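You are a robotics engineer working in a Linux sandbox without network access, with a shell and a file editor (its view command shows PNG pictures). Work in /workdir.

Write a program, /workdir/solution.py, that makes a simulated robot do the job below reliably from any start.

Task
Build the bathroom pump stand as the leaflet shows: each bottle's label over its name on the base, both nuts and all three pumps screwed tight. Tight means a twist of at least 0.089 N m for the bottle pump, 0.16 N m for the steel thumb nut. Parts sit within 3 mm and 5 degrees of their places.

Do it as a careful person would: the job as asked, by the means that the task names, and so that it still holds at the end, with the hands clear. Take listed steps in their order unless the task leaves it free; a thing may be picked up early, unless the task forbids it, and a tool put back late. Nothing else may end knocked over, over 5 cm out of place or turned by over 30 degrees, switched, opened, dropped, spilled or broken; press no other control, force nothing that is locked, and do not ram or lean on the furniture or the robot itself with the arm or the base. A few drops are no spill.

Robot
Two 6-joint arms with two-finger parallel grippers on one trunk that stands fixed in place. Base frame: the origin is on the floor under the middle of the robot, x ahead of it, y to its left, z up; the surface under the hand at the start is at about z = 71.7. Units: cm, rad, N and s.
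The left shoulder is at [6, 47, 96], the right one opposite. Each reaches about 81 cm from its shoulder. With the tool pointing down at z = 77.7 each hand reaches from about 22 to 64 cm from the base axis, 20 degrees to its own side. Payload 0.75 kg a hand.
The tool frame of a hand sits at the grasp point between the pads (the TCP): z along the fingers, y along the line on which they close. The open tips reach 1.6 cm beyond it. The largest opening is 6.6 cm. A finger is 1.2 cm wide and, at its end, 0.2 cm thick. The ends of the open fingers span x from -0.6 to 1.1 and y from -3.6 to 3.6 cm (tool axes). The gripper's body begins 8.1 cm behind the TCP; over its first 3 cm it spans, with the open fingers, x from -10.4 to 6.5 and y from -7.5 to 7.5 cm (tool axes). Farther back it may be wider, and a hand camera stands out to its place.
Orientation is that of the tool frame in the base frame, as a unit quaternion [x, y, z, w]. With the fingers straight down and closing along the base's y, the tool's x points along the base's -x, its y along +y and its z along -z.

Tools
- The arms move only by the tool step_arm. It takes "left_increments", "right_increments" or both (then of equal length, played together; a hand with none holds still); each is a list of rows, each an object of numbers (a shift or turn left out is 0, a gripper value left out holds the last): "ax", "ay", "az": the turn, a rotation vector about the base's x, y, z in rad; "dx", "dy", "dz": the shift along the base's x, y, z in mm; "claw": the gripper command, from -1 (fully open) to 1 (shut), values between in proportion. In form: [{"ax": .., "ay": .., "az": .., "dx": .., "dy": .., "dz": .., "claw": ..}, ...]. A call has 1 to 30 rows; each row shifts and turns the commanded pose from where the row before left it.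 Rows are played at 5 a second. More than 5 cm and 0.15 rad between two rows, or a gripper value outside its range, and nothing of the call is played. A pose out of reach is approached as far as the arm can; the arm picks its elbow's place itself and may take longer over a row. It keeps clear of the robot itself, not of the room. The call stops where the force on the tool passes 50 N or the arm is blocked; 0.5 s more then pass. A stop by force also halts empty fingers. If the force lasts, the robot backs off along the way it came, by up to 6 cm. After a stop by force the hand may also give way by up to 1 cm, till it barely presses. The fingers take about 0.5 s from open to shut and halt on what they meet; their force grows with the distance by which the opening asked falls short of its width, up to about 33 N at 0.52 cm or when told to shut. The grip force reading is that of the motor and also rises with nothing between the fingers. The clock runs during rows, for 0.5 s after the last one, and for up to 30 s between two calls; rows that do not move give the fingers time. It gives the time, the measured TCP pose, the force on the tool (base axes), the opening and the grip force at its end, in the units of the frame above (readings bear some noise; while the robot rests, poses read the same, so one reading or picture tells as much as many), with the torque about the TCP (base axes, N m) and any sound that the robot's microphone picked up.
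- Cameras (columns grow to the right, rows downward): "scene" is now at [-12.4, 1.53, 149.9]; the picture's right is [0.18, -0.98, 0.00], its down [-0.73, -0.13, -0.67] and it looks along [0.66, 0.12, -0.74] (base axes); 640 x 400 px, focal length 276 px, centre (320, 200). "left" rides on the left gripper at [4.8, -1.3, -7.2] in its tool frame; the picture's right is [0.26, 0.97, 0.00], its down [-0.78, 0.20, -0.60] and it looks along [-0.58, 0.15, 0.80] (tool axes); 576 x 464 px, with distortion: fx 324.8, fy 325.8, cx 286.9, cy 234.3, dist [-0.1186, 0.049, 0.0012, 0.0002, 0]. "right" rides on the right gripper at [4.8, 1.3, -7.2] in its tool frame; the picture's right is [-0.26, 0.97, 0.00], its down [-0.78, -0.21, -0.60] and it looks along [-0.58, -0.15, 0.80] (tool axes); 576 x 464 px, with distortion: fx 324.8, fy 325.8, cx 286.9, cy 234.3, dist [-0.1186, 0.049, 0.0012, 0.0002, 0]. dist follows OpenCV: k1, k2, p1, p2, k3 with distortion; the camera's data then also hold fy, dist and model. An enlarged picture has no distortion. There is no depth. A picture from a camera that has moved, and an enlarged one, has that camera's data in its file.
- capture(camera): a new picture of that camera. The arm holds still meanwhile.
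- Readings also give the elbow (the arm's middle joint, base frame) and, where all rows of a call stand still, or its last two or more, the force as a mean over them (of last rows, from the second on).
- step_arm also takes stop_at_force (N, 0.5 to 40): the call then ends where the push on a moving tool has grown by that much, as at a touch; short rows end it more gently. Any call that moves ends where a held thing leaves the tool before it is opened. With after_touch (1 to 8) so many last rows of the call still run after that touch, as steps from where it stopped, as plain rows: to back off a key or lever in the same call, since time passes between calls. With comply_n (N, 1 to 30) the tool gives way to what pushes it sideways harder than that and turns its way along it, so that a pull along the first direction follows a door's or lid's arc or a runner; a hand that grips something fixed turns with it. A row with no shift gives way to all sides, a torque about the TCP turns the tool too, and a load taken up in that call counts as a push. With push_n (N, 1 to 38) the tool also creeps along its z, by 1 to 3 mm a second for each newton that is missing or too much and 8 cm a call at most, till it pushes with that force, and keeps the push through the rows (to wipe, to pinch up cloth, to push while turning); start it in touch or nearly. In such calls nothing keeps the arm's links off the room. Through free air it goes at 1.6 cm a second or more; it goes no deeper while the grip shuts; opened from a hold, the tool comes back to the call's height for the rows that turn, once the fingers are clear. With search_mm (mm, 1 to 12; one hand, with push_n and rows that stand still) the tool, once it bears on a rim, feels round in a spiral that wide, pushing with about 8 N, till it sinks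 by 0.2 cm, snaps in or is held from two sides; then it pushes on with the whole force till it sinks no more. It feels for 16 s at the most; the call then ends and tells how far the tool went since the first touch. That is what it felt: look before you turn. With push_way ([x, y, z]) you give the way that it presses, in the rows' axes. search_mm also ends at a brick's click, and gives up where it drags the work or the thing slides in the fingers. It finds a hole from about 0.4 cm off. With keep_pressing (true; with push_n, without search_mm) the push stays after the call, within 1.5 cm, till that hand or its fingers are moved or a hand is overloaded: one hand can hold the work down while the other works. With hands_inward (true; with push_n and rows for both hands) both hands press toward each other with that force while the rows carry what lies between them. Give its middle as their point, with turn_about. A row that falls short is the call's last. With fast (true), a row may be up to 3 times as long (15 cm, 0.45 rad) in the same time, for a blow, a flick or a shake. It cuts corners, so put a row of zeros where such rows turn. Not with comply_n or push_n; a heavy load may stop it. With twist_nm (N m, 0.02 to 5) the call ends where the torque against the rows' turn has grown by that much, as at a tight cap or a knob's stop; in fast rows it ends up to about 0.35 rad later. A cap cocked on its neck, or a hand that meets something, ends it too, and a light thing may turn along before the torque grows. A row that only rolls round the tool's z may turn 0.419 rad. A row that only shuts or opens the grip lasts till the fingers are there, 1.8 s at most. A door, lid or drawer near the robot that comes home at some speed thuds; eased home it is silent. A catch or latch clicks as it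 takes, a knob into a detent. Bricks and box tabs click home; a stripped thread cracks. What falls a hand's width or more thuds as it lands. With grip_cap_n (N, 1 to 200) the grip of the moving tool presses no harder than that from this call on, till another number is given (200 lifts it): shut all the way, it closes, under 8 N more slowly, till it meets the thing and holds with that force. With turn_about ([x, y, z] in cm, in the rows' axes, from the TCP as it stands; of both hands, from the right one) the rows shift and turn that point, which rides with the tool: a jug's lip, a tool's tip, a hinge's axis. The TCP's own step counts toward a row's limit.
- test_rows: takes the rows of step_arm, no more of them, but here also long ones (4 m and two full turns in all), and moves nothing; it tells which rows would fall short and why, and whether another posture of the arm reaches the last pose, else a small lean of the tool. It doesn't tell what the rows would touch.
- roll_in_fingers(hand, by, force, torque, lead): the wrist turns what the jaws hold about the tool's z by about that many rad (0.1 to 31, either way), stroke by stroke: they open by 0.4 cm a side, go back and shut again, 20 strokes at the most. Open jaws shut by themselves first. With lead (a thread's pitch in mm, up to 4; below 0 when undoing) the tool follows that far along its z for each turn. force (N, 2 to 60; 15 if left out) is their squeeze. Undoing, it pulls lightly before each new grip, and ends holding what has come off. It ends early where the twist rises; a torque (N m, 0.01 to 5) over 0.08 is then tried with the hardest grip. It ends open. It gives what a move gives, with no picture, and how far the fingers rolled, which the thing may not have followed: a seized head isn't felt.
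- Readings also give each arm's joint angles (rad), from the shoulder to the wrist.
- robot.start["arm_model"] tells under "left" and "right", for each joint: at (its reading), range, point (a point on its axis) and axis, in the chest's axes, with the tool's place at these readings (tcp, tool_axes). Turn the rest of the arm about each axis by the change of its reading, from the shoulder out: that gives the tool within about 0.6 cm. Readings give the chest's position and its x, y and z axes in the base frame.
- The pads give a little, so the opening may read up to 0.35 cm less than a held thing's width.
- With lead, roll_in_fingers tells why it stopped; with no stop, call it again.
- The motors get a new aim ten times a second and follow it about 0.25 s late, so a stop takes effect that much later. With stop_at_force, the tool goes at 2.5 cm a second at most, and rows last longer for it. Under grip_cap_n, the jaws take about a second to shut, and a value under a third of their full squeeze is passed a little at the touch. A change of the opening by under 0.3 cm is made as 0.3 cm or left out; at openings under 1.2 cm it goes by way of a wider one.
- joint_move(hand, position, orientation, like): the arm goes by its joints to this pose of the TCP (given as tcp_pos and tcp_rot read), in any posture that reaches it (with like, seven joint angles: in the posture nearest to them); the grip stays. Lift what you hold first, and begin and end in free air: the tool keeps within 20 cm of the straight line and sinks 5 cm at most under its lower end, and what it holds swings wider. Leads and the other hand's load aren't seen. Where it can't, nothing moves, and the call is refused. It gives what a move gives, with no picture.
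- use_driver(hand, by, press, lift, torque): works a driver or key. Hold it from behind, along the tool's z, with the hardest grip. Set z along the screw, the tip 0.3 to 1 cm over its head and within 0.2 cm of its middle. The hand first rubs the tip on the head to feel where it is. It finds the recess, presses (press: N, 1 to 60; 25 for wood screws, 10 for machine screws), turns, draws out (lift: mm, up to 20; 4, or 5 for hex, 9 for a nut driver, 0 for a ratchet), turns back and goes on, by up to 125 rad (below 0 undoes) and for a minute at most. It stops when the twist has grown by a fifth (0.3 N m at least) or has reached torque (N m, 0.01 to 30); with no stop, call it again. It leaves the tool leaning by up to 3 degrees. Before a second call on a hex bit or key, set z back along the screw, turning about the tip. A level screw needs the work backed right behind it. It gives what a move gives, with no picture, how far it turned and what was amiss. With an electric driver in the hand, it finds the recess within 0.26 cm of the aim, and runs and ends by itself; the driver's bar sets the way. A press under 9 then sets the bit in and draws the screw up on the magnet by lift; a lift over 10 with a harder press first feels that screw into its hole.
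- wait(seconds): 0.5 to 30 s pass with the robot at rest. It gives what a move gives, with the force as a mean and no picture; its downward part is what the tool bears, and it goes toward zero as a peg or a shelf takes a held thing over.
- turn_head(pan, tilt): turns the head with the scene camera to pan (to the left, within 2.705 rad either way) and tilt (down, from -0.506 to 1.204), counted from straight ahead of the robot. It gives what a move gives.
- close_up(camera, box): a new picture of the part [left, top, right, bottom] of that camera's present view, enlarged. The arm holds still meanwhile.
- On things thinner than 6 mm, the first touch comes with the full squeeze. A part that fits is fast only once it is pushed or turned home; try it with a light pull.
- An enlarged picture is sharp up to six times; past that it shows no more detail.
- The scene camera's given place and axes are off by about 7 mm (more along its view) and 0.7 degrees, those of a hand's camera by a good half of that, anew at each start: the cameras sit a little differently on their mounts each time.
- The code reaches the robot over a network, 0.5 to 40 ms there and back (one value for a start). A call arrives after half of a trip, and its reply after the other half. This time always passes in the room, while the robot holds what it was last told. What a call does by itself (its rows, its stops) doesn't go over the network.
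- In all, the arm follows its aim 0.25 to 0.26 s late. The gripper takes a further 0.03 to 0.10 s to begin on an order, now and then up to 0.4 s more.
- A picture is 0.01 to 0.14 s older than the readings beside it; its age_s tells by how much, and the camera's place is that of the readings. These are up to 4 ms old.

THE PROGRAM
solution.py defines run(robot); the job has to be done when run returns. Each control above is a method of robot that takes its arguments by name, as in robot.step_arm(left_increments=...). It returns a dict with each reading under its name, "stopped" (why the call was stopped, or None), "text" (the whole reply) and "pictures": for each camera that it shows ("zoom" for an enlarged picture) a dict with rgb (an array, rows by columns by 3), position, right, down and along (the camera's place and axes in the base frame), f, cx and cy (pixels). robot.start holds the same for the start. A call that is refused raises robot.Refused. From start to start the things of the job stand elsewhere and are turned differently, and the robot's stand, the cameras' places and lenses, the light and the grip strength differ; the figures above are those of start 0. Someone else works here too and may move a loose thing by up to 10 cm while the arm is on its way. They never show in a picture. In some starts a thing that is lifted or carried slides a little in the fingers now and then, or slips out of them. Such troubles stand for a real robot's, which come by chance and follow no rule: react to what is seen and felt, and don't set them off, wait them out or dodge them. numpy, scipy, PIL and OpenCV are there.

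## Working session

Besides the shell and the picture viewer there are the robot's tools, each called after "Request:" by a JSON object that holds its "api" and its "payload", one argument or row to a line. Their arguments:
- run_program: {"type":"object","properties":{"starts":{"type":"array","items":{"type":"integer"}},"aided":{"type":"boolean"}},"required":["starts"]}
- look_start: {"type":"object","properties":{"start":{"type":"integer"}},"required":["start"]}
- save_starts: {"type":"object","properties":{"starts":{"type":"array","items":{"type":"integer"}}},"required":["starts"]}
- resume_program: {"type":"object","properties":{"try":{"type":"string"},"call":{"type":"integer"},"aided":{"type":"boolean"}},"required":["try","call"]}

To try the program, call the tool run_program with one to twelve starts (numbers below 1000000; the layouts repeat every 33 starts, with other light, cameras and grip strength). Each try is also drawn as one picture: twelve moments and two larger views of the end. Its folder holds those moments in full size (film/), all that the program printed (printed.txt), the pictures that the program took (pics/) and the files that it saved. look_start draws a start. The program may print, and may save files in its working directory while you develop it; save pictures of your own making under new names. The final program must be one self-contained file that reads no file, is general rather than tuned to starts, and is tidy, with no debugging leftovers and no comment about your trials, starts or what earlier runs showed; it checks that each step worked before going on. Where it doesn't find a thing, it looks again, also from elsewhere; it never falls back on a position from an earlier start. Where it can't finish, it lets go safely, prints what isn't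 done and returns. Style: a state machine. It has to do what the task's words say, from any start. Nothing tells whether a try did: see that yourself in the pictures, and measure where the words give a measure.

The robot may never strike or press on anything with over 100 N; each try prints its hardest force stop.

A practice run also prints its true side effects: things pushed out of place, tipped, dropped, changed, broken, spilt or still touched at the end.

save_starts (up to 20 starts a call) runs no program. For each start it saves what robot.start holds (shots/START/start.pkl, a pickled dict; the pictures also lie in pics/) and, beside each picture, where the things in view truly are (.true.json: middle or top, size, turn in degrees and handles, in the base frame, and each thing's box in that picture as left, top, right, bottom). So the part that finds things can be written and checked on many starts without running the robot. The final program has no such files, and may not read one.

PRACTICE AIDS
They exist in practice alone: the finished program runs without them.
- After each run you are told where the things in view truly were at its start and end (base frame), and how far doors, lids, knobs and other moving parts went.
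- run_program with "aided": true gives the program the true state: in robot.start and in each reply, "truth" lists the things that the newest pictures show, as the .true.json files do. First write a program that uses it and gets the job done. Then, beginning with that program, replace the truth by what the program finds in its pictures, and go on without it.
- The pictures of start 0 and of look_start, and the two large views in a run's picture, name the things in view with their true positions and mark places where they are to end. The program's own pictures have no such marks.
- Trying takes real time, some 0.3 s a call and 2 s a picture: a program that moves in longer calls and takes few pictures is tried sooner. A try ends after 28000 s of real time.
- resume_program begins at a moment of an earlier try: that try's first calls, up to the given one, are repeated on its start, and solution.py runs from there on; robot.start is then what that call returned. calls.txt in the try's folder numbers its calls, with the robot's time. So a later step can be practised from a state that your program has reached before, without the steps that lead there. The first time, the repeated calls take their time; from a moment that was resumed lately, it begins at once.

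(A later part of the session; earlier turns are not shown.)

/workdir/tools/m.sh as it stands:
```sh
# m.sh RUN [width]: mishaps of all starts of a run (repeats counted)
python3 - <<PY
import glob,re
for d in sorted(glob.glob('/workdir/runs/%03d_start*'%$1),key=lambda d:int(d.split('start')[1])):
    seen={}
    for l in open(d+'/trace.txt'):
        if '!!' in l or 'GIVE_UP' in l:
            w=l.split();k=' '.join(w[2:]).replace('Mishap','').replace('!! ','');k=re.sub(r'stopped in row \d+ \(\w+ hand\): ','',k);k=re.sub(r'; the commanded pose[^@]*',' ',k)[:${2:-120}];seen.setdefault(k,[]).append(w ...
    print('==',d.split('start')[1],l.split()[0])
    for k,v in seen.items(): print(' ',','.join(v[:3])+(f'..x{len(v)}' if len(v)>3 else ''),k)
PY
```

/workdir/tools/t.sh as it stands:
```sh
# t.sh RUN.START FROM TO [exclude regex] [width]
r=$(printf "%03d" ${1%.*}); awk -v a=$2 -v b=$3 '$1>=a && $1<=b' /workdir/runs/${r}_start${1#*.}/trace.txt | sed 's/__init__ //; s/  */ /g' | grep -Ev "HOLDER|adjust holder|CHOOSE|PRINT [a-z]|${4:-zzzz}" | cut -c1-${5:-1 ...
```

```bash
cd /workdir && sed -n 1,290p src/i_job.py
```

```text
# ---------------------------------------------------------------------------------------------
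# The job, as a state machine
# ---------------------------------------------------------------------------------------------

State = enum.Enum("State", "START CALIBRATE REVIEW CHOOSE EXPLORE EXAMINE SHOVE GRASP CARRY SEAT SET_DOWN "
                           "RELEASE GRIP LIFT TURN RECOVER PUT_BACK INSPECT GIVE_UP FINISH END")

# A narrow place on a part's way into the stand: the z of the part's end that has to enter it, and
# the heights over the slot at which the part is aimed, to which it is led, and below which it is in.
Gate = collections.namedtuple("Gate", "end above into within")
GATES = {"bottle": [Gate(0, 2.3, 0.5, 1.05), Gate(0, 1.0, -0.3, 0.45)],
         "plate": [Gate(0, 2.75, 1.5, 2.0), Gate(0, 2.0, 0.8, 1.3), Gate(0, 1.0, -0.3, 0.45)],
         "nut": [Gate(0, 1.2, -0.1, 0.5)],
         "pump": [Gate(TUBE_END, 10.9, 9.3, 9.85), Gate(TUBE_END, 9.2, 7.6, 8.2), Gate(-2.2, 3.3, 1.7, 2.3),
                  Gate(0, 1.2, -0.3, 0.45)]}
LEEWAYS = {"bottle": np.array([0.02, 0.02, 0.2, 0.03, 0.03, 0.012]),
           "plate": np.array([0.02, 0.02, 0.2, 0.02, 0.02, 0.004]),
           "nut": np.array([0.02, 0.02, 0.15, 0.03, 0.03, 0.04]),
           "pump": np.array([0.03, 0.03, 0.2, 0.015, 0.015, 0.02]),
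           "holder": np.array([0.1, 0.1, 0.15, 0.012, 0.012, 0.03])}

# A thread: the z of its seat, its pitch, the turn that it takes at least, the twist that counts as
# tight and the one that is aimed at, and how far the hand bears down so that the stand doesn't turn
# along; the height, width, force and directions of the grip.
Thread = collections.namedtuple("Thread", "seat pitch run tight aim bearing height width force closings")
THREADS = {"nut": Thread(NUT_SEAT, 0.1, 34.0, 0.16, 0.26, 0.9, 2.05, 2 * NUT_RADIUS, 200, np.arange(24) * PI / 12),
           "pump": Thread(PUMP_SEAT, 0.4, 10.5, 0.089, 0.18, 0.5, 2.35, 2 * COLLAR_RADIUS, 21, (-PI / 2, PI / 2))}
# A pump is tight after two full turns and this much more.
SPOUT_LEAD = 0.03


def anywhere(_):
    return True


def first(results):
    return next(filter(None, results), None)


class Job:
    """Each state is a method that does one step, checks it, and gives the next state."""

    def __init__(self, robot):
        self.rig = Rig(robot)
        self.world = World(self.rig.arms[0].shoulder[2])
        self.planner = Planner(self.rig.arms, self.world)
        self.driver = Driver(self.rig, self.planner)
        self.eyes = Eyes(self.rig, self.world, self.driver)
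        self.thing = self.pick = self.place = self.aside = self.stand_at_grip = None
        self.span, self.offset = (0, 0), EYE
        self.tries = collections.Counter()
        self.calibrated = self.given_up = False

    def run(self, state=State.START):
        while state is not State.END:
            self.tries[state] += 1
            try:
                state = getattr(self, state.name.lower())()
            except (Mishap, self.rig.robot.Refused) as trouble:
                print(f"{state.name.lower()}: {trouble}")
                state = State.RECOVER

    def start(self):
        """Takes the arms out of the scene camera's sight."""
        for arm in self.rig.arms:
            self.driver.park(arm)
        self.eyes.turn_head(0.95 if self.tries[State.START] % 2 else 1.05)
        return State.CALIBRATE if self.tries[State.START] < 5 else State.GIVE_UP

    def calibrate(self):
        world = self.world
        self.eyes.first_survey()
        for _ in range(4):
            if world.base.pose is None:
                self.eyes.explore(world.base)
        self.calibrated = world.base.pose is not None and self.eyes.calibrate()
        return State.REVIEW if self.calibrated else State.START

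    def review(self):
        self.eyes.review()
        return State.CHOOSE

    def choose(self):
        """Picks what to do next, keeping to the leaflet's order."""
        world = self.world
        step = next(([t for t in step if not t.done] for step in world.steps if not all(t.done for t in step)), [])
        if self.given_up or not step:
            step = [world.holder] if world.holder_away else []
        if not step:
            return State.FINISH if self.given_up else State.INSPECT
        lost = [t for t in [world.base] + step + [world.holder] + world.parts if t.pose is None]
        curious = lost and self.tries[State.EXPLORE] < (20 if world.holder in lost else 8)
        if world.base in lost or curious and lost[0] not in world.nuts + world.pumps:
            return self._seek(lost[0])
        if self.tries[State.CHOOSE] > 250:
            return State.GIVE_UP
        self.thing = next((t for t in step if t.slot is not None), None)
        if self.thing:
            return State.GRIP
        strangers = [t for t in world.loose + [world.holder] if t.solid and not t.examined]
        if strangers and not self.given_up:
            hands = [arm.tool[:3, 3] for arm in self.rig.arms]
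            self.thing = min(strangers, key=lambda t: norm(hands - t.pose[:3, 3], axis=1).min())
            return State.EXAMINE
        if curious:
            return self._seek(lost[self.tries[State.EXPLORE] % len(lost)])
        if step[0] in world.bottles:
            state = self._sort_bottles(step) or self._place_base() or self._make_room()
            if state:
                return state
        known = sorted((t for t in step if t.solid), key=lambda t: norm(t.pose[:3, 3] - world.base.pose[:3, 3]))
        for bold in (False, True):
            state = first(self._fetch(thing, bold=bold) for thing in known) or self._clear_for(known, bold)
            if state:
                return state
        if len(known) < len(step):
            return self._seek(lost[0])
        self.tries[State.CHOOSE, known[0]] += 1
        if self.tries[State.CHOOSE, known[0]] > 2:
            return State.GIVE_UP
        for arm in self.rig.arms:
            self.driver.park(arm)
        self.eyes.refute(known[0])
        return State.REVIEW

    def _seek(self, thing):
        self.thing = thing
        return State.EXPLORE if self.tries[State.EXPLORE] < 45 else State.GIVE_UP

    def _sort_bottles(self, bottles):
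        """Tells the loose bottles apart by their colours, once all are found."""
        for bottle in bottles:
            if bottle.pose is None:
                return self._seek(bottle)
        for bottle, found in zip(bottles, sorted((dict(vars(b)) for b in bottles), key=lambda b: b["warmth"])):
            vars(bottle).update(found, name=bottle.name)
        return None

    def _place_base(self):
        """Plans to move the empty base if it stands awkwardly."""
        world = self.world
        if world.mounted or self.tries[State.SHOVE] > 2 or self.planner.awkwardness(world.base.pose) < 1:
            return None
        visits = self.planner.slide()
        if visits:
            self.pick, self.place = visits
        return visits and State.SHOVE

    def _make_room(self):
        """Takes away the small parts that the growing stand would put out of reach."""
        world = self.world
        for thing in world.nuts + world.pumps:
            if thing.solid and thing.solid.gap(world.base.solid, 14) < 14 and not self._stays_in_reach(thing, thing.pose):
                state = self._fetch(thing, functools.partial(self._stays_in_reach, thing)) or self._clear_for([thing])
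                if state:
                    return state
        return None

    def _stays_in_reach(self, thing, where):
        others = [t for t in self.world.loose + [self.world.holder] if t is not thing]
        with self.world.supposing([(thing, where)], others, finished=thing in self.world.nuts + self.world.pumps):
            return self.planner.can_take(thing)

    def _fetch(self, thing, aside=None, bold=False):
        """Plans to bring a thing to its slot, or to a place that aside accepts; gives the state to go on with."""
        if thing.moves > 7:
            return None
        if not thing.front_known:
            aside = aside or (lambda where: where[2, 2] > 0.9)
        route = self.planner.route(thing, aside=aside, bold=bold)
        if route:
            self.thing, self.aside, (self.pick, self.place) = thing, aside, route
        return route and State.GRASP

    def _clear_for(self, things, bold=False, depth=2):
        """Plans to move something that keeps the hands from one of these things."""
        def frees(thing, blocker, others, where):
            with self.world.supposing([(blocker, where)], others):
                free = self.planner.can_take(thing)
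            return free and self._stays_in_reach(blocker, where)

        stuck = []
        for thing in things:
            blockers = self.planner.blockers(thing)
            for blocker in blockers:
                others = [t for t in blockers if t is not blocker]
                state = self._fetch(blocker, functools.partial(frees, thing, blocker, others), bold)
                if state:
                    return state
            stuck += [t for t in blockers if t not in stuck + things]
        return self._clear_for(stuck, bold, depth - 1) if stuck and depth else None

    def explore(self):
        """Seeks a lost thing: by turns with the arms out of the scene camera's sight, and with a hand."""
        if self.tries[State.EXPLORE] % 9 == 0:
            self.eyes.refuted.clear()
            return State.RECOVER
        self.eyes.explore(self.thing)
        return State.CHOOSE

    def examine(self):
        thing, world = self.thing, self.world
        self.eyes.examine(thing)
        if thing.pose is None:
            raise Mishap(f"the {thing.kind.name} isn't where it was thought")
        slot = world.slot_at(thing, thing.pose) if thing in world.parts else None
        if slot is not None:
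            world.mount(thing, slot)
        return State.CHOOSE

    def shove(self):
        """Lifts the empty base a little and shifts it to a better place; it is then sought anew."""
        world, (arm, grasp, _, _, opening, way, *_) = self.world, self.pick
        self.driver.get_clear(arm)
        arm.set_opening(opening)
        self.driver.travel(arm, arm.solve(pose(way[-1]) @ world.base.pose @ grasp.tool))
        self.eyes.see_stand(arm, world.base.pose @ pose(grasp.tool[:3, 3]))
        self.driver.reach(arm, world.base.pose @ grasp.tool, way)
        for other in [t for t in world.loose + [world.holder] if t.solid and t.solid.gap(world.base.solid, 7) < 7]:
            other.examined = False
        arm.set_opening(0, grip_cap_n=200)
        if abs(arm.opening - grasp.width) > 0.4:
            raise Mishap("the fingers didn't close on the base")
        held = inv(arm.tool) @ world.base.pose
        for where in (world.base.pose, self.place.where):
            self.driver.pass_through(arm, where @ inv(held), [1.5 * UP])
        world.move(world.base, levelled(arm.press(held, self.place.where, LEEWAYS["holder"])))
        arm.relax()
        arm.set_opening(self.place.opening)
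        self.driver.pass_through(arm, arm.tool, self.place.empty_way)
        self.driver.park(arm)
        world.base.lose()
        return State.REVIEW

    def grasp(self):
        thing, (arm, grasp, _, _, opening, empty_way, loaded_way, _) = self.thing, self.pick
        self.driver.get_clear(arm)
        arm.set_opening(opening)
        self.driver.travel(arm, arm.solve(pose(empty_way[-1]) @ thing.pose @ grasp.tool))
        if not self.eyes.adjust(thing, [self.eyes.hand(arm, thing.solid.points)], (0.25, 0.25, 0.06, 0.015, 0.015, 0.03)):
            self.tries[State.GRASP, thing] += 1
            if self.tries[State.GRASP, thing] % 3:
                thing.doubt()
                raise Mishap(f"the {thing.name} isn't where it was")
        if thing is self.world.holder and self.world.holder_home is None:
            self.world.holder_home = thing.pose
        thing.moves += 1
        for other in [t for t in self.world.loose if t.solid.gap(thing.solid, 1.5) < 1.5]:
            other.examined = False
        self.driver.reach(arm, thing.pose @ grasp.tool, empty_way)
        self._take_hold()
        self.driver.pass_through(arm, arm.tool, loaded_way)
        return State.CARRY

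    def _take_hold(self):
        thing, arm, grasp = self.thing, self.pick.arm, self.pick.grasp
        held = grasp._replace(tool=inv(thing.pose) @ arm.tool)
        arm.set_opening(0, grip_cap_n=200)
        if not -0.45 < arm.opening - grasp.width < 0.25 or arm.opening < 0.08:
            arm.set_opening(self.pick.opening)
            raise Mishap(f"the fingers didn't close on the {thing.name}")
        arm.load = Load(thing, held, self.world.body(thing), thing.pose)

    def _replan(self, arm):
        """Looks at the load, and plans its place anew if it sits otherwise than planned; tells if it did."""
        self.eyes.see_load(arm)
        if self.place and norm(difference(arm.load.grasp.tool, self.place.grasp.tool) * (1, 1, 1, 5, 5, 5)) < 0.6:
            return False
        route = (self.planner.route(self.thing, arm, self.aside, bold=True)
                 or self.planner.route(self.thing, arm, anywhere, bold=True))
        if not route:
            raise Mishap(f"there is no place for the {self.thing.name}")
        self.place = route[1]
        return True

    def carry(self):
        arm = self.pick.arm
        self._replan(arm)
        where, way = self.place.where, self.place.loaded_way
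        for grasp in (arm.load.grasp, self.place.grasp):
            q = arm.solve(pose(way[-1]) @ where @ grasp.tool)
            if q is not None:
                break
        self.driver.travel(arm, q)
        if self._replan(arm):
            return State.CARRY
        return State.SET_DOWN if self.place.slot is None or self.thing is self.world.holder else State.SEAT
```

```bash
cd /workdir && sed -n 290,560p src/i_job.py
```

```text
    def set_down(self):
        arm, where, leeway = self.place.arm, self.place.where, LEEWAYS["holder"]
        held = inv(arm.load.grasp.tool)
        self.driver.pass_through(arm, where @ inv(held), self.place.loaded_way[:1])
        arm.steer(held, shift(z=0.5) @ where, leeway, 0.4, 3)
        if arm.press(held, shift(z=-0.1) @ where, leeway)[2, 3] > where[2, 3] + 0.6:
            raise Mishap(f"the {self.thing.name} doesn't reach the table")
        return State.RELEASE

    def seat(self):
        """Leads the part through one narrow place after another; where it hangs, lifts it and aims anew."""
        arm, gates, misses, aimed = self.place.arm, GATES[self.thing.kind.name], 0, False
        self.offset = EYE
        self.eyes.see_stand(arm, self.place.where)
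        self.driver.pass_through(arm, self._slot() @ arm.load.grasp.tool, self.place.loaded_way[:1])
        while self._height() > gates[-1].within:
            gate = next(gate for gate in gates if self._height() > gate.within)
            if not aimed:
                self._aim(gate)
            aimed = self._lower(gate.end, gate.into) < gate.within or (misses % 3 == 2 and self._feel_in() < gate.within)
            if not aimed:
                misses += 1
                self._lower(gate.end, gate.above + 0.6)
                arm.take_stock()
                if misses > (3 if self._is_in_bottle(arm) else 11):
                    raise Mishap(f"the {self.thing.name} doesn't go in")
                self.offset = pose(put(turn_z(2.4 * misses), (0.12 * (misses > 2), 0, 0)))
        if self._height() > 0.2 and self.thing not in self.world.pumps:
            self._lower(0, gates[-1].into)
        return State.RELEASE

    def _slot(self):
        return self.world.base.pose @ self.offset @ self.place.slot

    def _height(self):
        """How high the part in the hand is over its slot."""
        arm = self.place.arm
        return (arm.tool @ inv(arm.load.grasp.tool))[2, 3] - self._slot()[2, 3]

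    def _aim(self, gate):
        arm, aim = self.place.arm, shift(z=gate.end + gate.above)
        self.eyes.see_load(arm)
        self.eyes.see_stand(arm, self._slot() @ aim)
        arm.steer(inv(arm.load.grasp.tool) @ shift(z=gate.end), self._slot() @ aim, LEEWAYS[self.thing.kind.name], 0.08, 5)

    def _lower(self, end, height):
        arm, leeway = self.place.arm, LEEWAYS[self.thing.kind.name]
        arm.press(inv(arm.load.grasp.tool) @ shift(z=end), self._slot() @ shift(z=end + height), leeway)
        return self._height()

    def _feel_in(self):
        """Lets the hand feel round for the opening under a light push."""
        arm = self.place.arm
        self.rig.call("step_arm", **{arm.side + "_increments": [{"dx": 0.0}] * 2}, push_n=5, search_mm=3,
                      push_way=[0, 0, -1])
        arm.forget_command(-UP)
        return self._height()

    def release(self):
        """Lets go, draws back, and sees whether the thing stays where it was put."""
        thing, world, arm = self.thing, self.world, self.place.arm
        mounts = self.place.slot is not None and thing is not world.holder
        world.move(thing, world.base.pose @ self.place.slot if mounts else self.place.where)
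        if mounts and thing in world.pumps:
            thing.set_pose(pose(thing.pose[:3, 3], levelled(arm.tool @ inv(arm.load.grasp.tool))[:3, :3]))
        for other in [thing] + (world.riders() if thing is world.holder else []):
            other.doubt()
        arm.load, thing.twisted = None, 0.0
        arm.relax()
        arm.set_opening(self.place.opening)
        self.driver.pass_through(arm, arm.tool, self.place.empty_way)
        if not (mounts and self._still_mounted(arm)):
            return State.EXAMINE
        return State.REVIEW if thing.done else State.GRIP

    def _still_mounted(self, arm):
        """Looks at the part on the stand and notes how it sits; tells whether it is in its place."""
        seen = self.eyes.see_mounted(arm, self.thing)
        slot = None if seen is None else self.world.slot_at(self.thing, seen)
        if slot is None:
            self.thing.doubt()
            return False
        self.world.mount(self.thing, slot)
        self.thing.set_pose(pose(seen[:3, 3], self.thing.pose[:3, :3]))
        return True

    def _turns_to_front(self):
        """The turns that would aim the spout of a pump that has to be set on anew; else nothing."""
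        thing = self.thing
        turn = wrap(heading(thing.slot[:3, 0]) - SPOUT_LEAD)
        free = self.tries[State.LIFT, thing] < 5 and not (thing.twisted or thing.caught)
        amiss = free and abs(turn) > 0.04 + 0.006 * self.tries[thing]
        return [turn, turn - 2 * PI * np.sign(turn)] if thing in self.world.pumps and (amiss or is_perched(thing.slot)) else []

    def grip(self):
        """Brings the open fingers down round a nut or a pump's collar."""
        thing, turns = self.thing, self._turns_to_front()
        found = self.planner.stroke(thing, THREADS[thing.kind.name], turns or [2 * PI], 1.6 if turns else 0)
        self.tries[thing] += 1
        if not found or self.tries[thing] > 40:
            thing.caught = True
            return State.GRIP if turns and self.tries[thing] < 40 else State.GIVE_UP
        self.place, self.span = found
        arm, grasp, way = self.place.arm, self.place.grasp, self.place.empty_way
        self.driver.get_clear(arm)
        if abs(arm.opening - self.place.opening) > 0.3:
            arm.set_opening(self.place.opening)
        self.driver.travel(arm, arm.solve(pose(way[-1]) @ thing.pose @ grasp.tool))
        if not self._still_mounted(arm):
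            raise Mishap(f"the {thing.name} isn't on its thread")
        if norm(difference(self.place.slot, thing.slot)[3:]) > 0.2 or bool(turns) != bool(self._turns_to_front()):
            return State.GRIP
        if not turns and (arm.idle_torque is None or not thing.twisted):
            arm.feel_idling()
        self.place = self.place._replace(where=pose(thing.pose[:3, 3], self.place.where[:3, :3]))
        self.stand_at_grip = self.eyes.stand_seen
        self.driver.reach(arm, self.place.where @ grasp.tool, way)
        return State.LIFT if turns else State.TURN

    def lift(self):
        """Lifts a pump's collar off its neck and turns it so that the spout will end at the front."""
        thing, world, arm, turns = self.thing, self.world, self.place.arm, np.array(self._turns_to_front())
        angles, seen = np.clip(turns, *self.span), inv(world.base.pose) @ thing.pose
        angle = angles[(np.abs(turns - angles) + 0.1 * np.abs(turns)).argmin()]
        neck = np.array([min(world.pockets, key=lambda pocket: abs(pocket - thing.slot[0, 3])), 0.0])
        neck += -0.1 * unit(thing.slot[:2, 2]) if is_perched(thing.slot) else 0.6 * (seen[:2, 3] - neck)
        slot = shift(*neck, PUMP_SEAT + PUMP_TRAVEL) @ turn_z(heading(thing.slot[:3, 0]))
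        self.tries[State.LIFT, thing] += 1
        self.pick = self.place = self.place._replace(slot=slot)
        self._take_hold()
        thing.doubt()
        self.offset, thing.caught = EYE, True
        held, eased = inv(arm.load.grasp.tool), 0.0
        while self._lower(0, 1.7) < 0.9 and eased < 0.3:
            arm.twist(held, -0.12)
            eased += 0.12
            self.place = self.place._replace(slot=slot @ turn_z(eased))
        self.eyes.see_stand(arm, self._slot())
        if self._height() < 0.9 or not eased and norm(difference(self.eyes.stand_seen, self.stand_at_grip)) > 0.4:
            self._lower(0, 0)
            return State.RELEASE
        thing.caught = False
        arm.take_stock()
        arm.twist(held, angle + eased)
        self.place = self.place._replace(slot=slot @ turn_z(-angle), where=self._slot() @ turn_z(-angle))
        return State.SEAT

    def turn(self):
        """One stroke: grips, turns clockwise as far as the wrist goes or till it is tight, and lets go."""
        thing, thread, arm = self.thing, THREADS[self.thing.kind.name], self.place.arm
        held, leeway, forth = inv(self.place.grasp.tool), LEEWAYS["nut"], self.span[1]
        arm.set_opening(0, grip_cap_n=200 if thing.twisted > 1.6 * thread.run else thread.force)
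        if abs(arm.opening - thread.width) > 0.35:
            thing.doubt()
            raise Mishap(f"the fingers didn't close on the {thing.name}")
        depth = (0.2 if thing.twisted < thread.run / 2 else 0.05) + thread.pitch * forth / (2 * PI)
        arm.press(held, shift(z=-depth) @ arm.tool @ held, leeway)
        angle, stopped = self._screw(held, forth)
        sunk = min(thing.slot[2, 3] - thread.seat, thread.pitch * angle / (2 * PI))
        self.world.mount(thing, shift(z=-sunk) @ thing.slot @ turn_z(-angle))
        arm.relax()
        arm.set_opening(self.place.opening)
        goes_on = thing in self.world.nuts and not stopped and thing.twisted < 1.4 * thread.run
        if goes_on and self.eyes.stand_stays(self.stand_at_grip):
            arm.twist(held, -angle)
            arm.take_stock()
            self.place = self.place._replace(where=shift(z=-sunk) @ self.place.where)
            arm.steer(held @ shift(z=1), self.place.where @ shift(z=1), leeway, 0.1, 3)
            return State.TURN
        self.driver.withdraw(arm)
        if not self._still_mounted(arm):
            raise Mishap(f"the {thing.name} has left its thread")
        thing.tight = thing.tight and thing.slot[2, 3] - thread.seat < (0.45 if thing.twisted > thread.run else 0.3)
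        if thing.twisted > 3 * thread.run and not thing.tight:
            return State.GIVE_UP
        return State.REVIEW if thing.tight else State.GRIP

    def _screw(self, held, room):
        """Turns in ever smaller steps as the seat comes near; gives the turn, and whether the part has stopped."""
        thing, thread, arm = self.thing, THREADS[self.thing.kind.name], self.place.arm
        twists, angle, bearing = [0.0] * 6, 0.0, False
        while room - angle > 0.05:
            if thing.twisted > thread.run + 1 and not bearing:
                arm.bear_down(thread.bearing)
                bearing = True
            step = min(room - angle, 0.07 if twists[-1] > 0.08 else np.clip(thread.run - thing.twisted, 0.2, 1.2))
            twists.append(arm.twist(held, step) - arm.idle_torque)
            angle, thing.twisted = angle + step, thing.twisted + step
            reached = min(twists[-2:]) > thread.aim or twists[-1] > thread.aim + 0.06
            if reached or min(twists[-6:]) > 0.1 or arm.opening < thread.width - 0.35:
                self.tries[State.TURN, thing] += 1
                margin = 0.05 / self.tries[State.TURN, thing]
                thing.tight = reached or np.mean(sorted(twists)[-3:]) > thread.tight + margin
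                return angle, True
        return angle, False

    def recover(self):
        """After a mishap: tries again with what is held, or puts it down; takes empty hands out of the way."""
        for arm in self.rig.arms:
            if arm.holds and self._is_in_bottle(arm):
                return State.RELEASE
            if arm.holds:
                self.tries[self.thing, self.thing.moves] += 1
                tries = self.tries[self.thing, self.thing.moves]
                if tries < 3:
                    self.driver.get_clear(arm)
                    self.world.move(self.thing, arm.tool @ inv(arm.load.grasp.tool))
                    self.eyes.review()
                    self.place, self.aside = None, self.aside or (anywhere if tries > 1 else None)
                    if self.world.base.solid and (tries == 1 or self.thing is not self.world.plate):
                        return State.CARRY
                if tries < 6:
                    return State.PUT_BACK
            if arm.load:
                arm.load = None
                self.thing.lose()
            if arm.opening < FULL_OPENING - 0.3 and self.rig.reply[arm.side + "_grip_force"] > 5:
                arm.set_opening(arm.opening + 1.2)
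        if self.tries[State.RECOVER] > 60:
            return State.FINISH
        for arm in self.rig.arms:
            self.driver.park(arm)
        return State.REVIEW if self.calibrated else State.START

    def _is_in_bottle(self, arm):
        aimed = self.thing in self.world.pumps and self.place and self.place.slot is not None and self.world.base.solid
        return aimed and self.world.on_stand(arm.tool @ inv(arm.load.grasp.tool)) and self._height() < 2.3

    def put_back(self):
        """Takes the hand back to where it gripped, and as far down as its load allows."""
        arm, way = self.pick.arm, self.pick.loaded_way
        where = self.pick.where @ self.pick.grasp.tool @ inv(arm.load.grasp.tool)
        sag = arm.load.body.at(self.pick.where).low[2] - arm.load.body.at(where).low[2]
        self.place = self.pick._replace(where=shift(z=max(sag, 0)) @ where, slot=None)
        tool = self.place.where @ arm.load.grasp.tool
        self.driver.travel(arm, arm.solve(pose(way[-1]) @ tool))
        self.driver.pass_through(arm, tool, [way[0], 0.1 * UP])
        return State.RELEASE

    def inspect(self):
        """With the hands clear, sees whether every part is still in its place."""
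        for arm in self.rig.arms:
            self.driver.park(arm)
        self.eyes.review()
        for thing in self.eyes.misplaced() if self.world.base.solid else []:
            self.tries[State.INSPECT, thing] += 1
            if self.tries[State.INSPECT, thing] < 2:
                thing.doubt()
        finished = all(t.done for t in self.world.parts) and not self.world.holder_away
        return State.FINISH if finished else State.CHOOSE

    def give_up(self):
        if self.given_up or not self.calibrated:
            return State.FINISH
        self.given_up = True
        return State.CHOOSE

    def finish(self):
        for arm in self.rig.arms:
            with contextlib.suppress(Mishap, self.rig.robot.Refused):
                self.driver.park(arm)
        undone = [f"the {t.name} isn't {'in place' if t.slot is None else 'tight'}" for t in self.world.parts if not t.done]
        if self.world.holder_away:
            undone.append("the holder isn't back in its place")
        print("Not done: " + "; ".join(undone) if undone else "The pump stand is built.")
        return State.END


def run(robot):
    Job(robot).run()
```

```bash
cd /workdir && cat src/f_world.py
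```

```text
# ---------------------------------------------------------------------------------------------
# What is known about the things on the table
# ---------------------------------------------------------------------------------------------

ZONE = ((19, -64), (82, 70))
SEAT, NUT_SEAT, NUT_TRAVEL, PUMP_SEAT, PUMP_TRAVEL = 0.8, POST_TOP + PLATE_THICKNESS, 0.62, 12.85, 0.8
FINISHED_STAND = Solid.around([box_corners((-12.8, -3.35, 0), (12.8, 3.35, POCKET_FLOOR)),
                               box_corners((-12.8, -2.6, 0), (12.8, 2.6, 14)),
                               box_corners((-7.8, -3, 14), (7.8, 1.5, PUMP_SEAT + PUMP_TOP))], 1.0)
UPRIGHT, LOOSE = (0.6, 0.6, 0.2, 0.01, 0.01, 0.1), (0.6, 0.6, 0.6, 0.15, 0.15, 0.15)


def pump_lying(height, lean=0.0):
    return shift(z=height) @ turn_y(PI / 2 + lean) @ shift(z=-0.8) @ turn_z(PI)


def nut_on_rim(lean=0.0):
    return shift(z=NUT_RADIUS + 0.4 * lean) @ turn_y(PI / 2 + lean) @ shift(z=-0.9)


def is_perched(slot):
    """Tells whether a pump at this pose on the base hangs on the rim of its bottle's neck."""
    return slot[2, 2] > 0.95 and slot[2, 3] + 3 * norm(slot[:2, 2]) > PUMP_SEAT + PUMP_TRAVEL + 0.6


class Kind:
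    """A sort of thing: how it looks and how it may rest on the table.

    rests holds groups of resting poses, the likeliest first, in which its patterns are sought. A fit
    counts from the given quality on, and the thing is looked at from the given distance.
    """

    def __init__(self, name, shape, quality, distance, *rests, sketch=None, patterns=None):
        self.name, self.shape, self.sketch, self.patterns = name, shape, sketch or shape, patterns or [shape]
        self.quality, self.distance, self.rests = quality, distance, rests

    def spread(self, where):
        """How far a pose found by the search may be off."""
        tilted = self.name != "holder" and abs(where[2, 2]) < 0.998
        return LOOSE if self.name == "pump" or tilted else UPRIGHT


EYE, NUT_FLIPPED = np.eye(4), shift(z=NUT_TOP) @ turn_x(PI)
NUT_FALLEN = [NUT_FLIPPED] + turned(nut_on_rim(), 2 * PI, 0.22) + turned(shift(z=0.56) @ turn_y(0.84), 2 * PI, 0.3)
KINDS = {kind.name: kind for kind in (
    Kind("leaflet", LEAFLET, 0.68, 45, turned(turn_z(-2.7), 2.3, 0.025)),
    Kind("holder", HOLDER, 0.62, 40,
         turned(EYE, PI, 0.06) + turned(shift(z=11.25) @ turn_y(PI / 2) @ shift(z=-5.35), 2 * PI, 0.1),
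         turned(shift(z=4.47) @ turn_x(1.76), 2 * PI, 0.06) + turned(shift(z=10.7) @ turn_x(PI), PI, 0.06)),
    Kind("base", BASE, 0.6, 36, turned(EYE, PI, 0.045)),
    Kind("plate", PLATE, 0.7, 34, turned(shift(z=REST_HEIGHT), PI, 0.045), turned(EYE, PI, 0.045),
         [rest for tilt in (turn_y(0.07), turn_x(0.35)) for rest in turned(shift(z=0.85) @ tilt, 2 * PI, 0.05)]),
    Kind("bottle", BOTTLE, 0.62, 28, turned(EYE, PI / 2, 0.17),
         [rest for height, lean in ((2.3, 0), (3.8, 0.3), (3.8, -0.2))
          for rest in turned(shift(z=height) @ turn_y(PI / 2 + lean) @ shift(z=-6), 2 * PI, 0.09)],
         patterns=[bottle_shape(creases=True)]),
    Kind("nut", NUT, 0.74, 21, [EYE], [shift(z=0.6)], NUT_FALLEN),
    Kind("pump", PUMP, 0.58, 27, [rest for height in (1.42, 2.05) for rest in turned(pump_lying(height), 2 * PI, 0.05)],
         [rest for height, lean in ((2.8, 0), (1.5, 0.15), (1.9, -0.15), (2.9, 0.17), (2.6, -0.2))
          for rest in turned(pump_lying(height, lean), 2 * PI, 0.06)],
         sketch=pump_shape(sketch=True), patterns=[pump_shape(sketch=True, tube_tone=tone) for tone in (1, -1)]))}

# How a part may sit, from its slot, if it has got stuck on its way in.
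ASKEW = {"bottle": [shift(z=rise) @ turn @ turn_x(lean) @ turn.T for turn in turned(EYE, 2 * PI, PI / 8)
                    for rise, lean in ((0.1, 0.06), (0.2, 0.11), (1.5, 0.1), (1.3, 0.2))] + [shift(z=1.6)],
         "plate": [shift(z=rise) @ turn_y(lean) for rise, lean in ((1.7, 0), (2.2, 0), (0.9, 0.075), (0.9, -0.075))]}


class Thing:
    """A thing on the table. Its pose is None while it is lost; slot is its pose on the base."""

    def __init__(self, kind, name=None):
        self.kind, self.name = KINDS[kind], name or kind
        self.last_pose, self.unexplored, self.warmth, self.moves = None, 1.0, 0.0, 0
        self.twisted, self.caught = 0.0, False
        self.lose()

    def lose(self):
        self.pose, self.solid = None, None
        self.doubt()

    def doubt(self):
        """Keeps no more of what is known about the thing than roughly where it is."""
        self.slot, self.examined, self.tight = None, False, False
        self.front_known = self.kind.name != "bottle"

    def set_pose(self, where):
        self.pose, self.last_pose, self.solid = where, where, self.kind.shape.solid.at(where)

    @property
    def shape(self):
        return LABELLED_BOTTLE if self.kind.name == "bottle" and self.front_known else self.kind.shape

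    @property
    def done(self):
        return self.slot is not None and (self.tight or self.kind.name in ("bottle", "plate"))


class World:
    def __init__(self, shoulder_height):
        self.table, self.deck, self.rest = 72.0, DECK.at(shift(z=shoulder_height)), None
        self.leaflet, self.holder, self.base, self.plate = (Thing(n) for n in ("leaflet", "holder", "base", "plate"))
        self.bottles = [Thing("bottle", name + " bottle") for name in ("body wash", "conditioner", "shampoo")]
        self.nuts, self.pumps = [Thing("nut") for _ in range(2)], [Thing("pump") for _ in range(3)]
        self.steps = [self.bottles, [self.plate], self.nuts, self.pumps]
        self.parts = sum(self.steps, [])
        self.things = [self.leaflet, self.holder, self.base] + self.parts
        self.pockets, self.holder_home = [POCKET_PITCH, 0, -POCKET_PITCH], None
        xs, ys = (np.arange(low + 2, high, 2.0) for low, high in zip(*ZONE))
        self.grid, self.grid_shape = np.array(list(itertools.product(xs, ys, [0.0]))), (len(xs), len(ys))
        self.unseen, self.bare = np.ones(len(self.grid)), np.zeros(len(self.grid), bool)

    def shrunk(self, marks):
        """Marks on the grid as a table, without those at the rim of a marked area."""
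        return cv2.erode(marks.reshape(self.grid_shape).astype(np.uint8), np.ones((3, 3)))

    def solids(self, *left_out):
        left_out += tuple(self.riders()) if self.holder in left_out else ()
        things = [t.solid for t in self.things if t.solid and t not in left_out]
        return things + [self.deck] + ([self.rest] if self.rest else [])

    @property
    def mounted(self):
        return [t for t in self.parts if t.slot is not None]

    @property
    def loose(self):
        return [t for t in self.parts if t.slot is None and t.solid]

    @property
    def holder_away(self):
        if self.holder_home is None or self.holder.pose is None:
            return self.holder_home is not None
        return norm(difference(self.holder.pose, self.holder_home) * (1, 1, 1, 10, 10, 10)) > 2.5

    def riders(self):
        """The small parts that lie in the holder and go where it goes."""
        small = [t for t in self.nuts + self.pumps if t.solid and self.holder.solid]
        return [t for t in small
                if (np.abs(put(inv(self.holder.pose) @ t.pose, (0, 0, 0.8)) - 5 * UP) < (10.5, 4.6, 4.2)).all()]

    def body(self, thing):
        """The solid that moves with a thing, in its own frame."""
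        if thing is not self.holder:
            return thing.kind.shape.solid
        pieces = [put(inv(thing.pose) @ t.pose, piece) for t in self.riders() for piece in t.kind.shape.pieces]
        return Solid.around(HOLDER.pieces + pieces, HOLDER.step)

    def move(self, thing, where):
        """Moves a thing together with what is on it."""
        for rider in self.riders() if thing is self.holder else []:
            rider.set_pose(where @ inv(thing.pose) @ rider.pose)
        for part in self.mounted if thing is self.base else []:
            part.set_pose(where @ part.slot)
        thing.set_pose(where)

    def mount(self, thing, slot):
        thing.slot, thing.examined = slot, True
        thing.set_pose(self.base.pose @ slot)

    @contextlib.contextmanager
    def supposing(self, moved=(), gone=(), finished=False):
        """Within this, some things are moved or gone, and the stand may be as good as finished."""
        saved = [dict(vars(t)) for t in self.things]
        for thing, where in moved:
            self.move(thing, where)
        for thing in gone:
            thing.solid = None
        if finished:
            self.base.solid = FINISHED_STAND.at(self.base.pose)
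        try:
            yield
        finally:
            for thing, state in zip(self.things, saved):
                vars(thing).update(state)

    def stand(self):
        """The shape of the base with the bottles and the plate that are on it, and those things."""
        members = [t for t in self.mounted if t.kind.name in ("bottle", "plate")]
        return Shape.joined([(BASE, EYE)] + [(t.kind.shape, t.slot) for t in members]), members + [self.base]

    def slots(self, thing):
        """The poses, in the base's frame, in which this thing may be let go, with a cost for each."""
        if thing is self.holder:
            return [inv(self.base.pose) @ (thing.pose if self.holder_home is None else self.holder_home)], [0]
        if thing in self.bottles:
            return [shift(self.pockets[self.bottles.index(thing)], 0, SEAT)], [0]
        if thing is self.plate:
            return [shift(z=POST_TOP) @ turn_z(yaw) for yaw in (0, PI)], [0, 0]
        if thing in self.nuts:
            places, z = (-POST_X, POST_X), NUT_SEAT + NUT_TRAVEL
        else:
            places, z = self.pockets, PUMP_SEAT + PUMP_TRAVEL
        taken = [t.slot[0, 3] for t in self.mounted if t.kind is thing.kind and t is not thing]
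        slots = [shift(x, 0, z) @ turn for x in places if all(abs(x - other) > 1 for other in taken)
                 for turn in turned(EYE, 2 * PI, PI / 12)]
        return slots, [0.08 * abs(slot[0, 3]) + 0.3 * (slot[0, 0] < 0.99) for slot in slots]

    def slot_at(self, thing, where):
        """The slot in which a thing seen at this pose sits, or None."""
        local, lean = inv(self.base.last_pose) @ where, 0.05 if thing in self.bottles else 0.09
        off = 0.5 if thing in self.pumps else 0.35
        for slot in self.slots(thing)[0]:
            if thing in self.pumps and is_perched(local) and norm(local[:2, 3] - slot[:2, 3]) < 1:
                return local
            if thing in self.nuts + self.pumps:
                height = np.clip(local[2, 3], NUT_SEAT if thing in self.nuts else PUMP_SEAT, slot[2, 3])
                slot = shift(slot[0, 3], 0, height) @ turn_z(heading(local[:3, 0]))
            if (np.abs(difference(local, slot)) < (off, off, off, lean, lean, 0.08)).all():
                return slot
        return None

    def on_stand(self, where):
        """Tells whether a thing at this pose stands in the base or sits on it."""
        x, y, z = put(inv(self.base.last_pose), where[:3, 3])
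        return abs(x) < POST_X + 1 and abs(y) < 1 and z > 0.3 and where[2, 2] > 0.95

    def spots(self, thing, origin):
        """The poses on bare table in which a thing that lay at origin may be put down, with a cost for each."""
        def same_side_up(lying, step):
            return max((lying @ turn for turn in turned(EYE, 2 * PI, step)), key=lambda m: m[2, :3] @ origin[2, :3])

        rests = [same_side_up(pump_lying(COLLAR_RADIUS) @ shift(z=2), PI / 12) if thing in self.pumps else EYE]
        if thing in self.bottles and origin[2, 2] < 0.7:
            rests.append(same_side_up(shift(z=BOTTLE_HALF) @ turn_y(PI / 2) @ shift(z=-7), PI / 2))
        if thing in self.nuts and origin[2, 2] < -0.5:
            rests += [nut_on_rim(0.17) @ turn for turn in turned(EYE, 2 * PI, PI / 6)]
        if thing is self.holder:
            rests = [pose((0, 0, origin[2, 3] - HOLDER.solid.at(origin).low[2]), origin[:3, :3])]
        turns = [turn for rest in rests for turn in turned(rest, 2 * PI, PI / 2 if thing in self.nuts else PI / 6)]
        body, others = self.body(thing), self.solids(thing)
        outlines = [body.at(turn).points[::len(body.points) // 50] for turn in turns]
        vacated = thing.solid.distance(self.grid + UP * (self.table + 0.3)) < 2.5
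        bare = self.shrunk(self.bare | vacated)
        poses, costs, berth = [], [], 38 if thing is self.holder else 0
        places = set(itertools.product(range(25, 62, 4), range(-60, 58, 4)))
        if thing in self.nuts:
            places |= set(itertools.product(range(25, 52, 2), range(-14, 15, 2)))
        for x, y in sorted(places):
            for turn, outline in zip(turns, outlines):
                points = outline + (x, y, self.table)
                cells = np.round((points - self.grid[0])[:, :2] / 2).astype(int)
                if (cells >= 0).all() and (cells < bare.shape).all() and bare[tuple(cells.T)].all():
                    low, high = points.min(0) - 6, points.max(0) + 6
                    gap = min([6] + [o.distance(points).min() for o in others if (high > o.low).all() and (low < o.high).all()])
                    if gap > 2:
                        poses.append(shift(x, y, self.table) @ turn)
                        costs.append(0.3 * (6 - gap) + 0.02 * abs(norm((x, y) - self.base.pose[:2, 3]) - berth))
        return poses, costs
```

```bash
cd /workdir && cat dev/rp.py && cat tools/ed.py && sh tools/m.sh 49 2>&1 | head -60
```

```text
# offline replay helpers: job,name=at('028_start0',call); play(job,name,nstates)
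exec(open('/workdir/dev/lib.py').read())
exec(compile(open('/workdir/dev/trace.py').read(),'/workdir/dev/trace.py','exec'))
_ECHO[0]=True
def rundir(r): return glob.glob(f'/workdir/runs/{r}')[0] if '_start' in r else '/workdir/runs/%03d_start%s'%(int(r.split('.')[0]),r.split('.')[1])
def picture(run,n,name):
    return cv2.imread(f'{run}/pics/{n:03d}_{name}.png')[...,::-1].copy()
class Diverged(BaseException): pass
class Replay:
    class Refused(Exception): pass
    def __init__(s,run,n):
        s.run=run;s.start,L=pickle.load(open(run+'/log.pkl','rb'));s.all=L;s.L=[x for x in L if x[0]>n or (x[0]==n and isinstance(x[3],str))]
        s.picno={};k=0
        for x in L:
            if not isinstance(x[3],str) and x[3]['pictures']: k+=1;s.picno[x[0]]=k
    def reply(s,n):
        r=dict(next(x[3] for x in s.all if x[0]==n and not isinstance(x[3],str)));r['pictures']={k:dict(p,rgb=picture(s.run,PICNO(s,n),k)) for k,p in r['pictures'].items()};return r
    def __getattr__(s,name):
        def f(**kw):
            if not s.L or s.L[0][1]!=name: raise Diverged(name)
            n,_,k,r=s.L.pop(0)
            if isinstance(r,str): raise s.Refused(r)
            return s.reply(n)
        return f
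def PICNO(s,n): return sorted({int(os.path.basename(f).split('_')[0]) for f in glob.glob(s.run+'/pics/*.png')}|{0})[s.picno[n]]
def at(run,call):
    run=rundir(run);S=pickle.load(open(run+'/snaps.pkl','rb'))
    n,name,b=[x for x in S if x[0]<=call][-1] if isinstance(call,int) else [x for x in S if x[0]<=call[0] and x[1]==call[1]][-1]
    rec=_REC[0]=_Rec(Replay(run,n),n);job=_JOB[0]=_load(b,rec);return job,name
def play(job,name,count=1):
    try:
        for _ in range(count):
            try: name=getattr(job,name.lower())().name
            except Mishap: name='RECOVER'
    except Diverged as e: print('diverged',e)
    return name
FITS=[]
_hook(Fit,'__init__',lambda r,m,f,shape,guess,views,spread,reach=.5,others=(),*a,**k: FITS.append((f,shape,guess,views,others)))
def showfit(k,s=1,g=.7):
    f,shape,guess,views,others=FITS[k];ims=[]
    for v in views:
        im=gam(cv2.resize(np.clip(v.rgb[...,::-1],0,255).astype(np.uint8),None,fx=s,fy=s,interpolation=cv2.INTER_CUBIC),g);draw(v,shape,guess,im,s,(255,255,0),others);ims.append(draw(v,shape,f.pose,im,s,(255,0,255),others))
    return ims
def quiet(): _ECHO[0]=False;_G['_dump']=lambda j:0
Thing.caught=False;Thing.unexplored=1.0
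def why(job,t,v=0):
    P,W=job.planner,job.world;G=grasps_of(t.kind.name);hands=list(itertools.product(P.arms,G));c=P.strains([t.pose],G,.8)[0];names={id(x.solid):x.name for x in W.things};names[id(W.deck)]='deck';names[id(W.rest)]='rest';C=collections.Counter();best=(-9,)
    for k in np.flatnonzero(np.isfinite(c)):
        A,g=hands[k];T=t.pose@g.tool;q=A.inverse(T);op=g.width+.8;fl=min(W.table,t.solid.low[2])
        r=min([(p.gap(o,2)-m,n,names[id(o)]) for p,m,n in zip(A.parts(q,op),(0,.6,.8),'fpa') for o in W.solids()]+[(p.low[2]-m-fl,n,'table') for p,m,n in zip(A.parts(q,op),(0,.6,.8),'fpa')])
        if r[0]<TIGHT: k=r[1]+':'+r[2];best=max(best,(round(float(r[0]),2),)+r[1:])
        elif not P.way_out(A,T,op,W.solids(),fl): k='empty'
        elif not P.visit(A,t,g,t.pose): k='loaded'
        else: k='ok'
        C[k]+=1
        if v: print(A.side,g.width,g.tool[:3,3],T[:3,2],T[:3,0],k,round(r[0],2))
    return dict(C),best
import re
def sub(f,old,new,count=1):
    import glob
    p=glob.glob(f'/workdir/src/{f}_*.py')[0] if len(f)==1 else '/workdir/'+f;s=open(p).read()
    assert s.count(old)>=1,('missing',f,old[:80]); assert count==0 or s.count(old)==count,('ambiguous',f,old[:80],s.count(old))
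    open(p,'w').write(s.replace(old,new))
def setdef(f,name,new):
    """replaces def/class `name` (any indentation) up to the next thing of the same or lower indentation"""
    import glob
    p=glob.glob(f'/workdir/src/{f}_*.py')[0];L=open(p).read().split('\n')
    hits=[i for i,l in enumerate(L) if re.match(r'\s*(def|class) '+name+r'\b',l)];assert len(hits)==1,(name,hits);i=hits[0];ind=len(L[i])-len(L[i].lstrip())
    j=i+1
    while j<len(L) and (not L[j].strip() or len(L[j])-len(L[j].lstrip())>ind): j+=1
    while not L[j-1].strip(): j-=1
    new=new.strip('\n').split('\n') if new.strip() else []
    if not new: j+=1+(ind==0)
    open(p,'w').write('\n'.join(L[:i]+new+L[j:]))
== 91 1292
  332 GRASP nut1 ("the nut isn't where it was") @ grasp
== 93 1704
  76 EXAMINE pump2 ("the pump isn't where it was thought") @ examine
  448 TURN nut1 ("the fingers didn't close on the nut") @ turn
  546 TURN nut1 ("the hand can't turn that far") @ twist<_screw<turn
  571 GRIP nut1 ("the fingers don't get to their place") @ reach<grip
  1548 GRIP pump2 ("the fingers don't get to their place") @ reach<grip
== 94 1149
== 95 649
  442 GRASP holder ("the holder isn't where it was") @ grasp
  498 GRASP nut1 ("the fingers didn't close on the nut") @ _take_hold<grasp
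  527,583 EXAMINE nut1 ("the nut isn't where it was thought") @ examine
  625 GIVE_UP -
== 103 1138
== 114 1203
  880 GRASP pump0 ("the pump isn't where it was") @ grasp
== 115 1188
== 124 588
  587 GIVE_UP -
== 126 1665
  1429 GRIP pump2 ("the fingers don't get to their place") @ reach<grip
  1448 TURN pump2 ("the fingers didn't close on the pump") @ turn
== 148 1243
  486,495,504 CARRY nut1 ('the nut sits oddly in the fingers') @ see_load<_replan<carry
  542 GRASP nut1 ("the nut isn't where it was") @ grasp
== 157 1312
  1271 CARRY holder ('the held thing left the tool @ play<follow<glide<_travel<travel<carry
== 159 1619
  927 GRASP pump1 ("the pump isn't where it was") @ grasp
  1051 TURN pump1 ('the pump has left its thread') @ turn
```

```bash
cd /workdir && cat dev/g_1.py; sh tools/t.sh 49.95 480 530 '' 200 | head -70
```

```text
# tight vs loose adjust at GRASP
exec(open('/workdir/dev/rp.py').read());quiet()
class Stop(BaseException): pass
for run in sys.argv[1:]:
    S=pickle.load(open(run+'/snaps.pkl','rb'));r=os.path.basename(run);Q=[]
    for n,st,b in S:
        if st!='GRASP': continue
        rec=_REC[0]=_Rec(Replay(run,n),n);job=_JOB[0]=_load(b,rec)
        def adjust(thing,views,spread,least=15):
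            o=job.world.solids(thing);a=Fit(thing.shape,thing.pose,views,spread,.5,o)
            sp=np.r_[.6,.6,.6,thing.kind.spread(thing.pose)[3:]];b=Fit(thing.shape,a.pose,views,sp,.5,o);Q.append(a.quality)
            if b.quality>a.quality+.06 or a.quality<.8*thing.kind.quality: print(r,n,_nm(thing),f'{a.quality:.2f} {a.count} > {b.quality:.2f} {b.count}',difference(b.pose,a.pose).round(2),'z',round(a.pose[2,3]-job.world.table,2),flush=True)
            raise Stop
        job.eyes.adjust=adjust
        try: job.grasp()
        except (Stop,Diverged,Mishap): pass
        FITS.clear()
 483 512 fit<_locate> q0.83 n194 d[0.00 -0.14 0.03|-1.4 -4.3 -0.3] 
 483 512 fit<_locate> PUMP q0.80 n306 d[-0.02 0.00 0.00|4.7 -1.2 -0.0] 
 483 512 find leaflet(76,2) holder(41,-40) base(34,-4) nut1(71,-31) pump0(55,-47) pump1(54,-17) pump2(30,-32) 
 483 512 find leaflet(76,2) holder(41,-40) base(34,-4) nut1(71,-31) pump0(55,-47) pump1(54,-17) pump2(30,-32) 
 483 512 examine pump1 (54.38,-17.17,73.55 y162.3 t89.8) ERR[ 0.73 0.73 -0.04] y-108 t90 w0.00 frontTrue 
 483 512 EXAMINE pump0
 487 517 fit<_locate> q0.88 n197 d[-0.04 -0.06 0.02|-0.0 0.1 0.0] 
 487 517 fit<_locate> PUMP q0.84 n295 d[0.02 0.01 -0.00|0.3 0.1 0.0] 
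 487 517 find leaflet(76,2) holder(41,-40) base(34,-4) nut1(71,-31) pump0(55,-47) pump1(54,-17) pump2(30,-32) 
 487 517 find leaflet(76,2) holder(41,-40) base(34,-4) nut1(71,-31) pump0(55,-47) pump1(54,-17) pump2(30,-32) 
 487 517 examine pump0 (54.94,-47.50,73.53 y17.8 t90.0) ERR[1.05 0.76 0.01] y107 t90 w0.00 frontTrue 
 487 517 route nut1 r w2.4 t40 o2.2 c0.1 @71,-31 -> r w2.4 t40 o2.2 c0.7 slot12 
 487 517 GRASP nut1
 490 521 fit<adjust> NUT q0.72 n68 d[-0.05 -0.27 -0.02|0.2 0.5 -0.0] 
 490 521 adjust nut1 True (70.86,-31.32,72.56 y-0.0 t0.6) ERR[-0.03 1.09 0.56] y174 t0 
 492 523 steer 1 steps, miss d[0.03 -0.07 -0.01|0.7 -0.4 -0.2] 
 496 528 steer 3 steps, miss d[0.03 0.09 -0.02|0.6 -0.8 -0.4] 
 497 529 set_opening right 0.0 -> 0.0 grip23.4 
 498 530 !! GRASP nut1 Mishap("the fingers didn't close on the nut") @ _take_hold<grasp
 498 530 RECOVER nut1
 500 536 REVIEW nut1
 508 536 fit<fitted> q0.77 n681 d[-0.00 0.00 0.00|0.0 -0.0 -0.0] 
 508 536 find leaflet(76,2) holder(41,-40) base(34,-4) nut1(71,-31) pump0(55,-47) pump1(54,-17) pump2(30,-32) 
 509 536 fit<_fit_mounted> NUT q0.22 n67 d[-0.01 0.03 -0.02|-0.1 -0.2 -0.0] 
 509 536 fit<_fit_mounted> NUT q0.31 n67 d[0.02 -0.05 0.02|0.1 0.1 -0.0] 
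 509 536 fit<_fit_mounted> NUT q0.28 n67 d[0.00 -0.10 -0.04|0.2 -0.2 0.0] 
 509 536 fit<_fit_mounted> NUT q0.25 n67 d[-0.01 0.03 -0.02|-0.1 -0.1 0.0] 
 509 536 fit<_fit_mounted> NUT q0.31 n67 d[0.02 -0.05 0.02|0.1 0.1 -0.0] 
 509 536 fit_mounted nut1 None TRUE z12.5 y144 t0 
 509 536 find leaflet(76,2) holder(41,-40) base(34,-4) nut1(79,-32) pump0(55,-47) pump1(54,-17) pump2(30,-32) 
 509 536 EXAMINE nut1
 513 543 fit<_locate> NUT q0.76 n135 d[-0.16 0.48 -0.11|-0.0 -0.0 -0.0] 
 513 543 fit<_locate> NUT q0.55 n154 d[0.06 0.02 0.45|-0.1 0.1 -0.0] 
 513 543 fit<_locate> NUT q0.75 n135 d[-0.00 -0.00 -0.00|-0.0 -0.1 -0.0] 
 513 543 fit<_locate> NUT q0.76 n135 d[0.04 0.01 -0.06|0.0 -0.1 -0.0] 
 513 543 find leaflet(76,2) holder(41,-40) base(34,-4) nut1(79,-32) pump0(55,-47) pump1(54,-17) pump2(30,-32) 
 513 543 find leaflet(76,2) holder(41,-40) base(34,-4) nut1(79,-32) pump0(55,-47) pump1(54,-17) pump2(30,-32) 
 513 543 examine nut1 (78.62,-31.85,72.05 y-0.0 t0.1) ERR[1.02 1.15 0.05] y-126 t0 w0.00 frontTrue 
 513 543 route nut1 None 
 513 543 blockers nut1: [] 
 513 543 route nut1 bold None 
 513 543 blockers nut1: [] 
 514 547 REVIEW -
 522 547 fit<fitted> q0.77 n681 d[0.00 -0.00 0.00|0.0 -0.0 -0.0] 
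 522 547 find leaflet(76,2) holder(41,-40) base(34,-4) nut1? pump0(55,-47) pump1(54,-17) pump2(30,-32) 
 523 547 fit<_fit_mounted> NUT q0.13 n67 d[-0.00 -0.04 -0.03|0.2 0.0 -0.0] 
 523 547 fit<_fit_mounted> NUT q0.31 n67 d[0.01 -0.05 0.02|0.1 -0.0 0.0] 
 523 547 fit<_fit_mounted> NUT q0.24 n67 d[0.00 -0.11 -0.04|0.2 -0.2 0.0] 
 523 547 fit<_fit_mounted> NUT q0.21 n67 d[0.00 -0.05 -0.04|0.1 0.1 0.0] 
 523 547 fit<_fit_mounted> NUT q0.31 n67 d[0.01 -0.05 0.02|0.1 -0.0 0.0] 
 523 547 fit_mounted nut1 None TRUE z12.5 y144 t0 
 523 547 find leaflet(76,2) holder(41,-40) base(34,-4) nut1(80,-33) pump0(55,-47) pump1(54,-17) pump2(30,-32) 
 523 547 EXAMINE nut1
 527 555 fit<_locate> NUT q0.19 n136 d[-0.27 -0.14 0.02|4.5 7.9 -7.9] 
 527 555 fit<_locate> NUT q0.18 n151 d[-0.12 0.03 0.49|5.9 11.4 -4.2] 
 527 555 examine nut1 None w0.00 frontTrue 
 527 555 !! EXAMINE nut1 Mishap("the nut isn't where it was thought") @ examine
 527 555 RECOVER nut1
 528 559 REVIEW nut1
```

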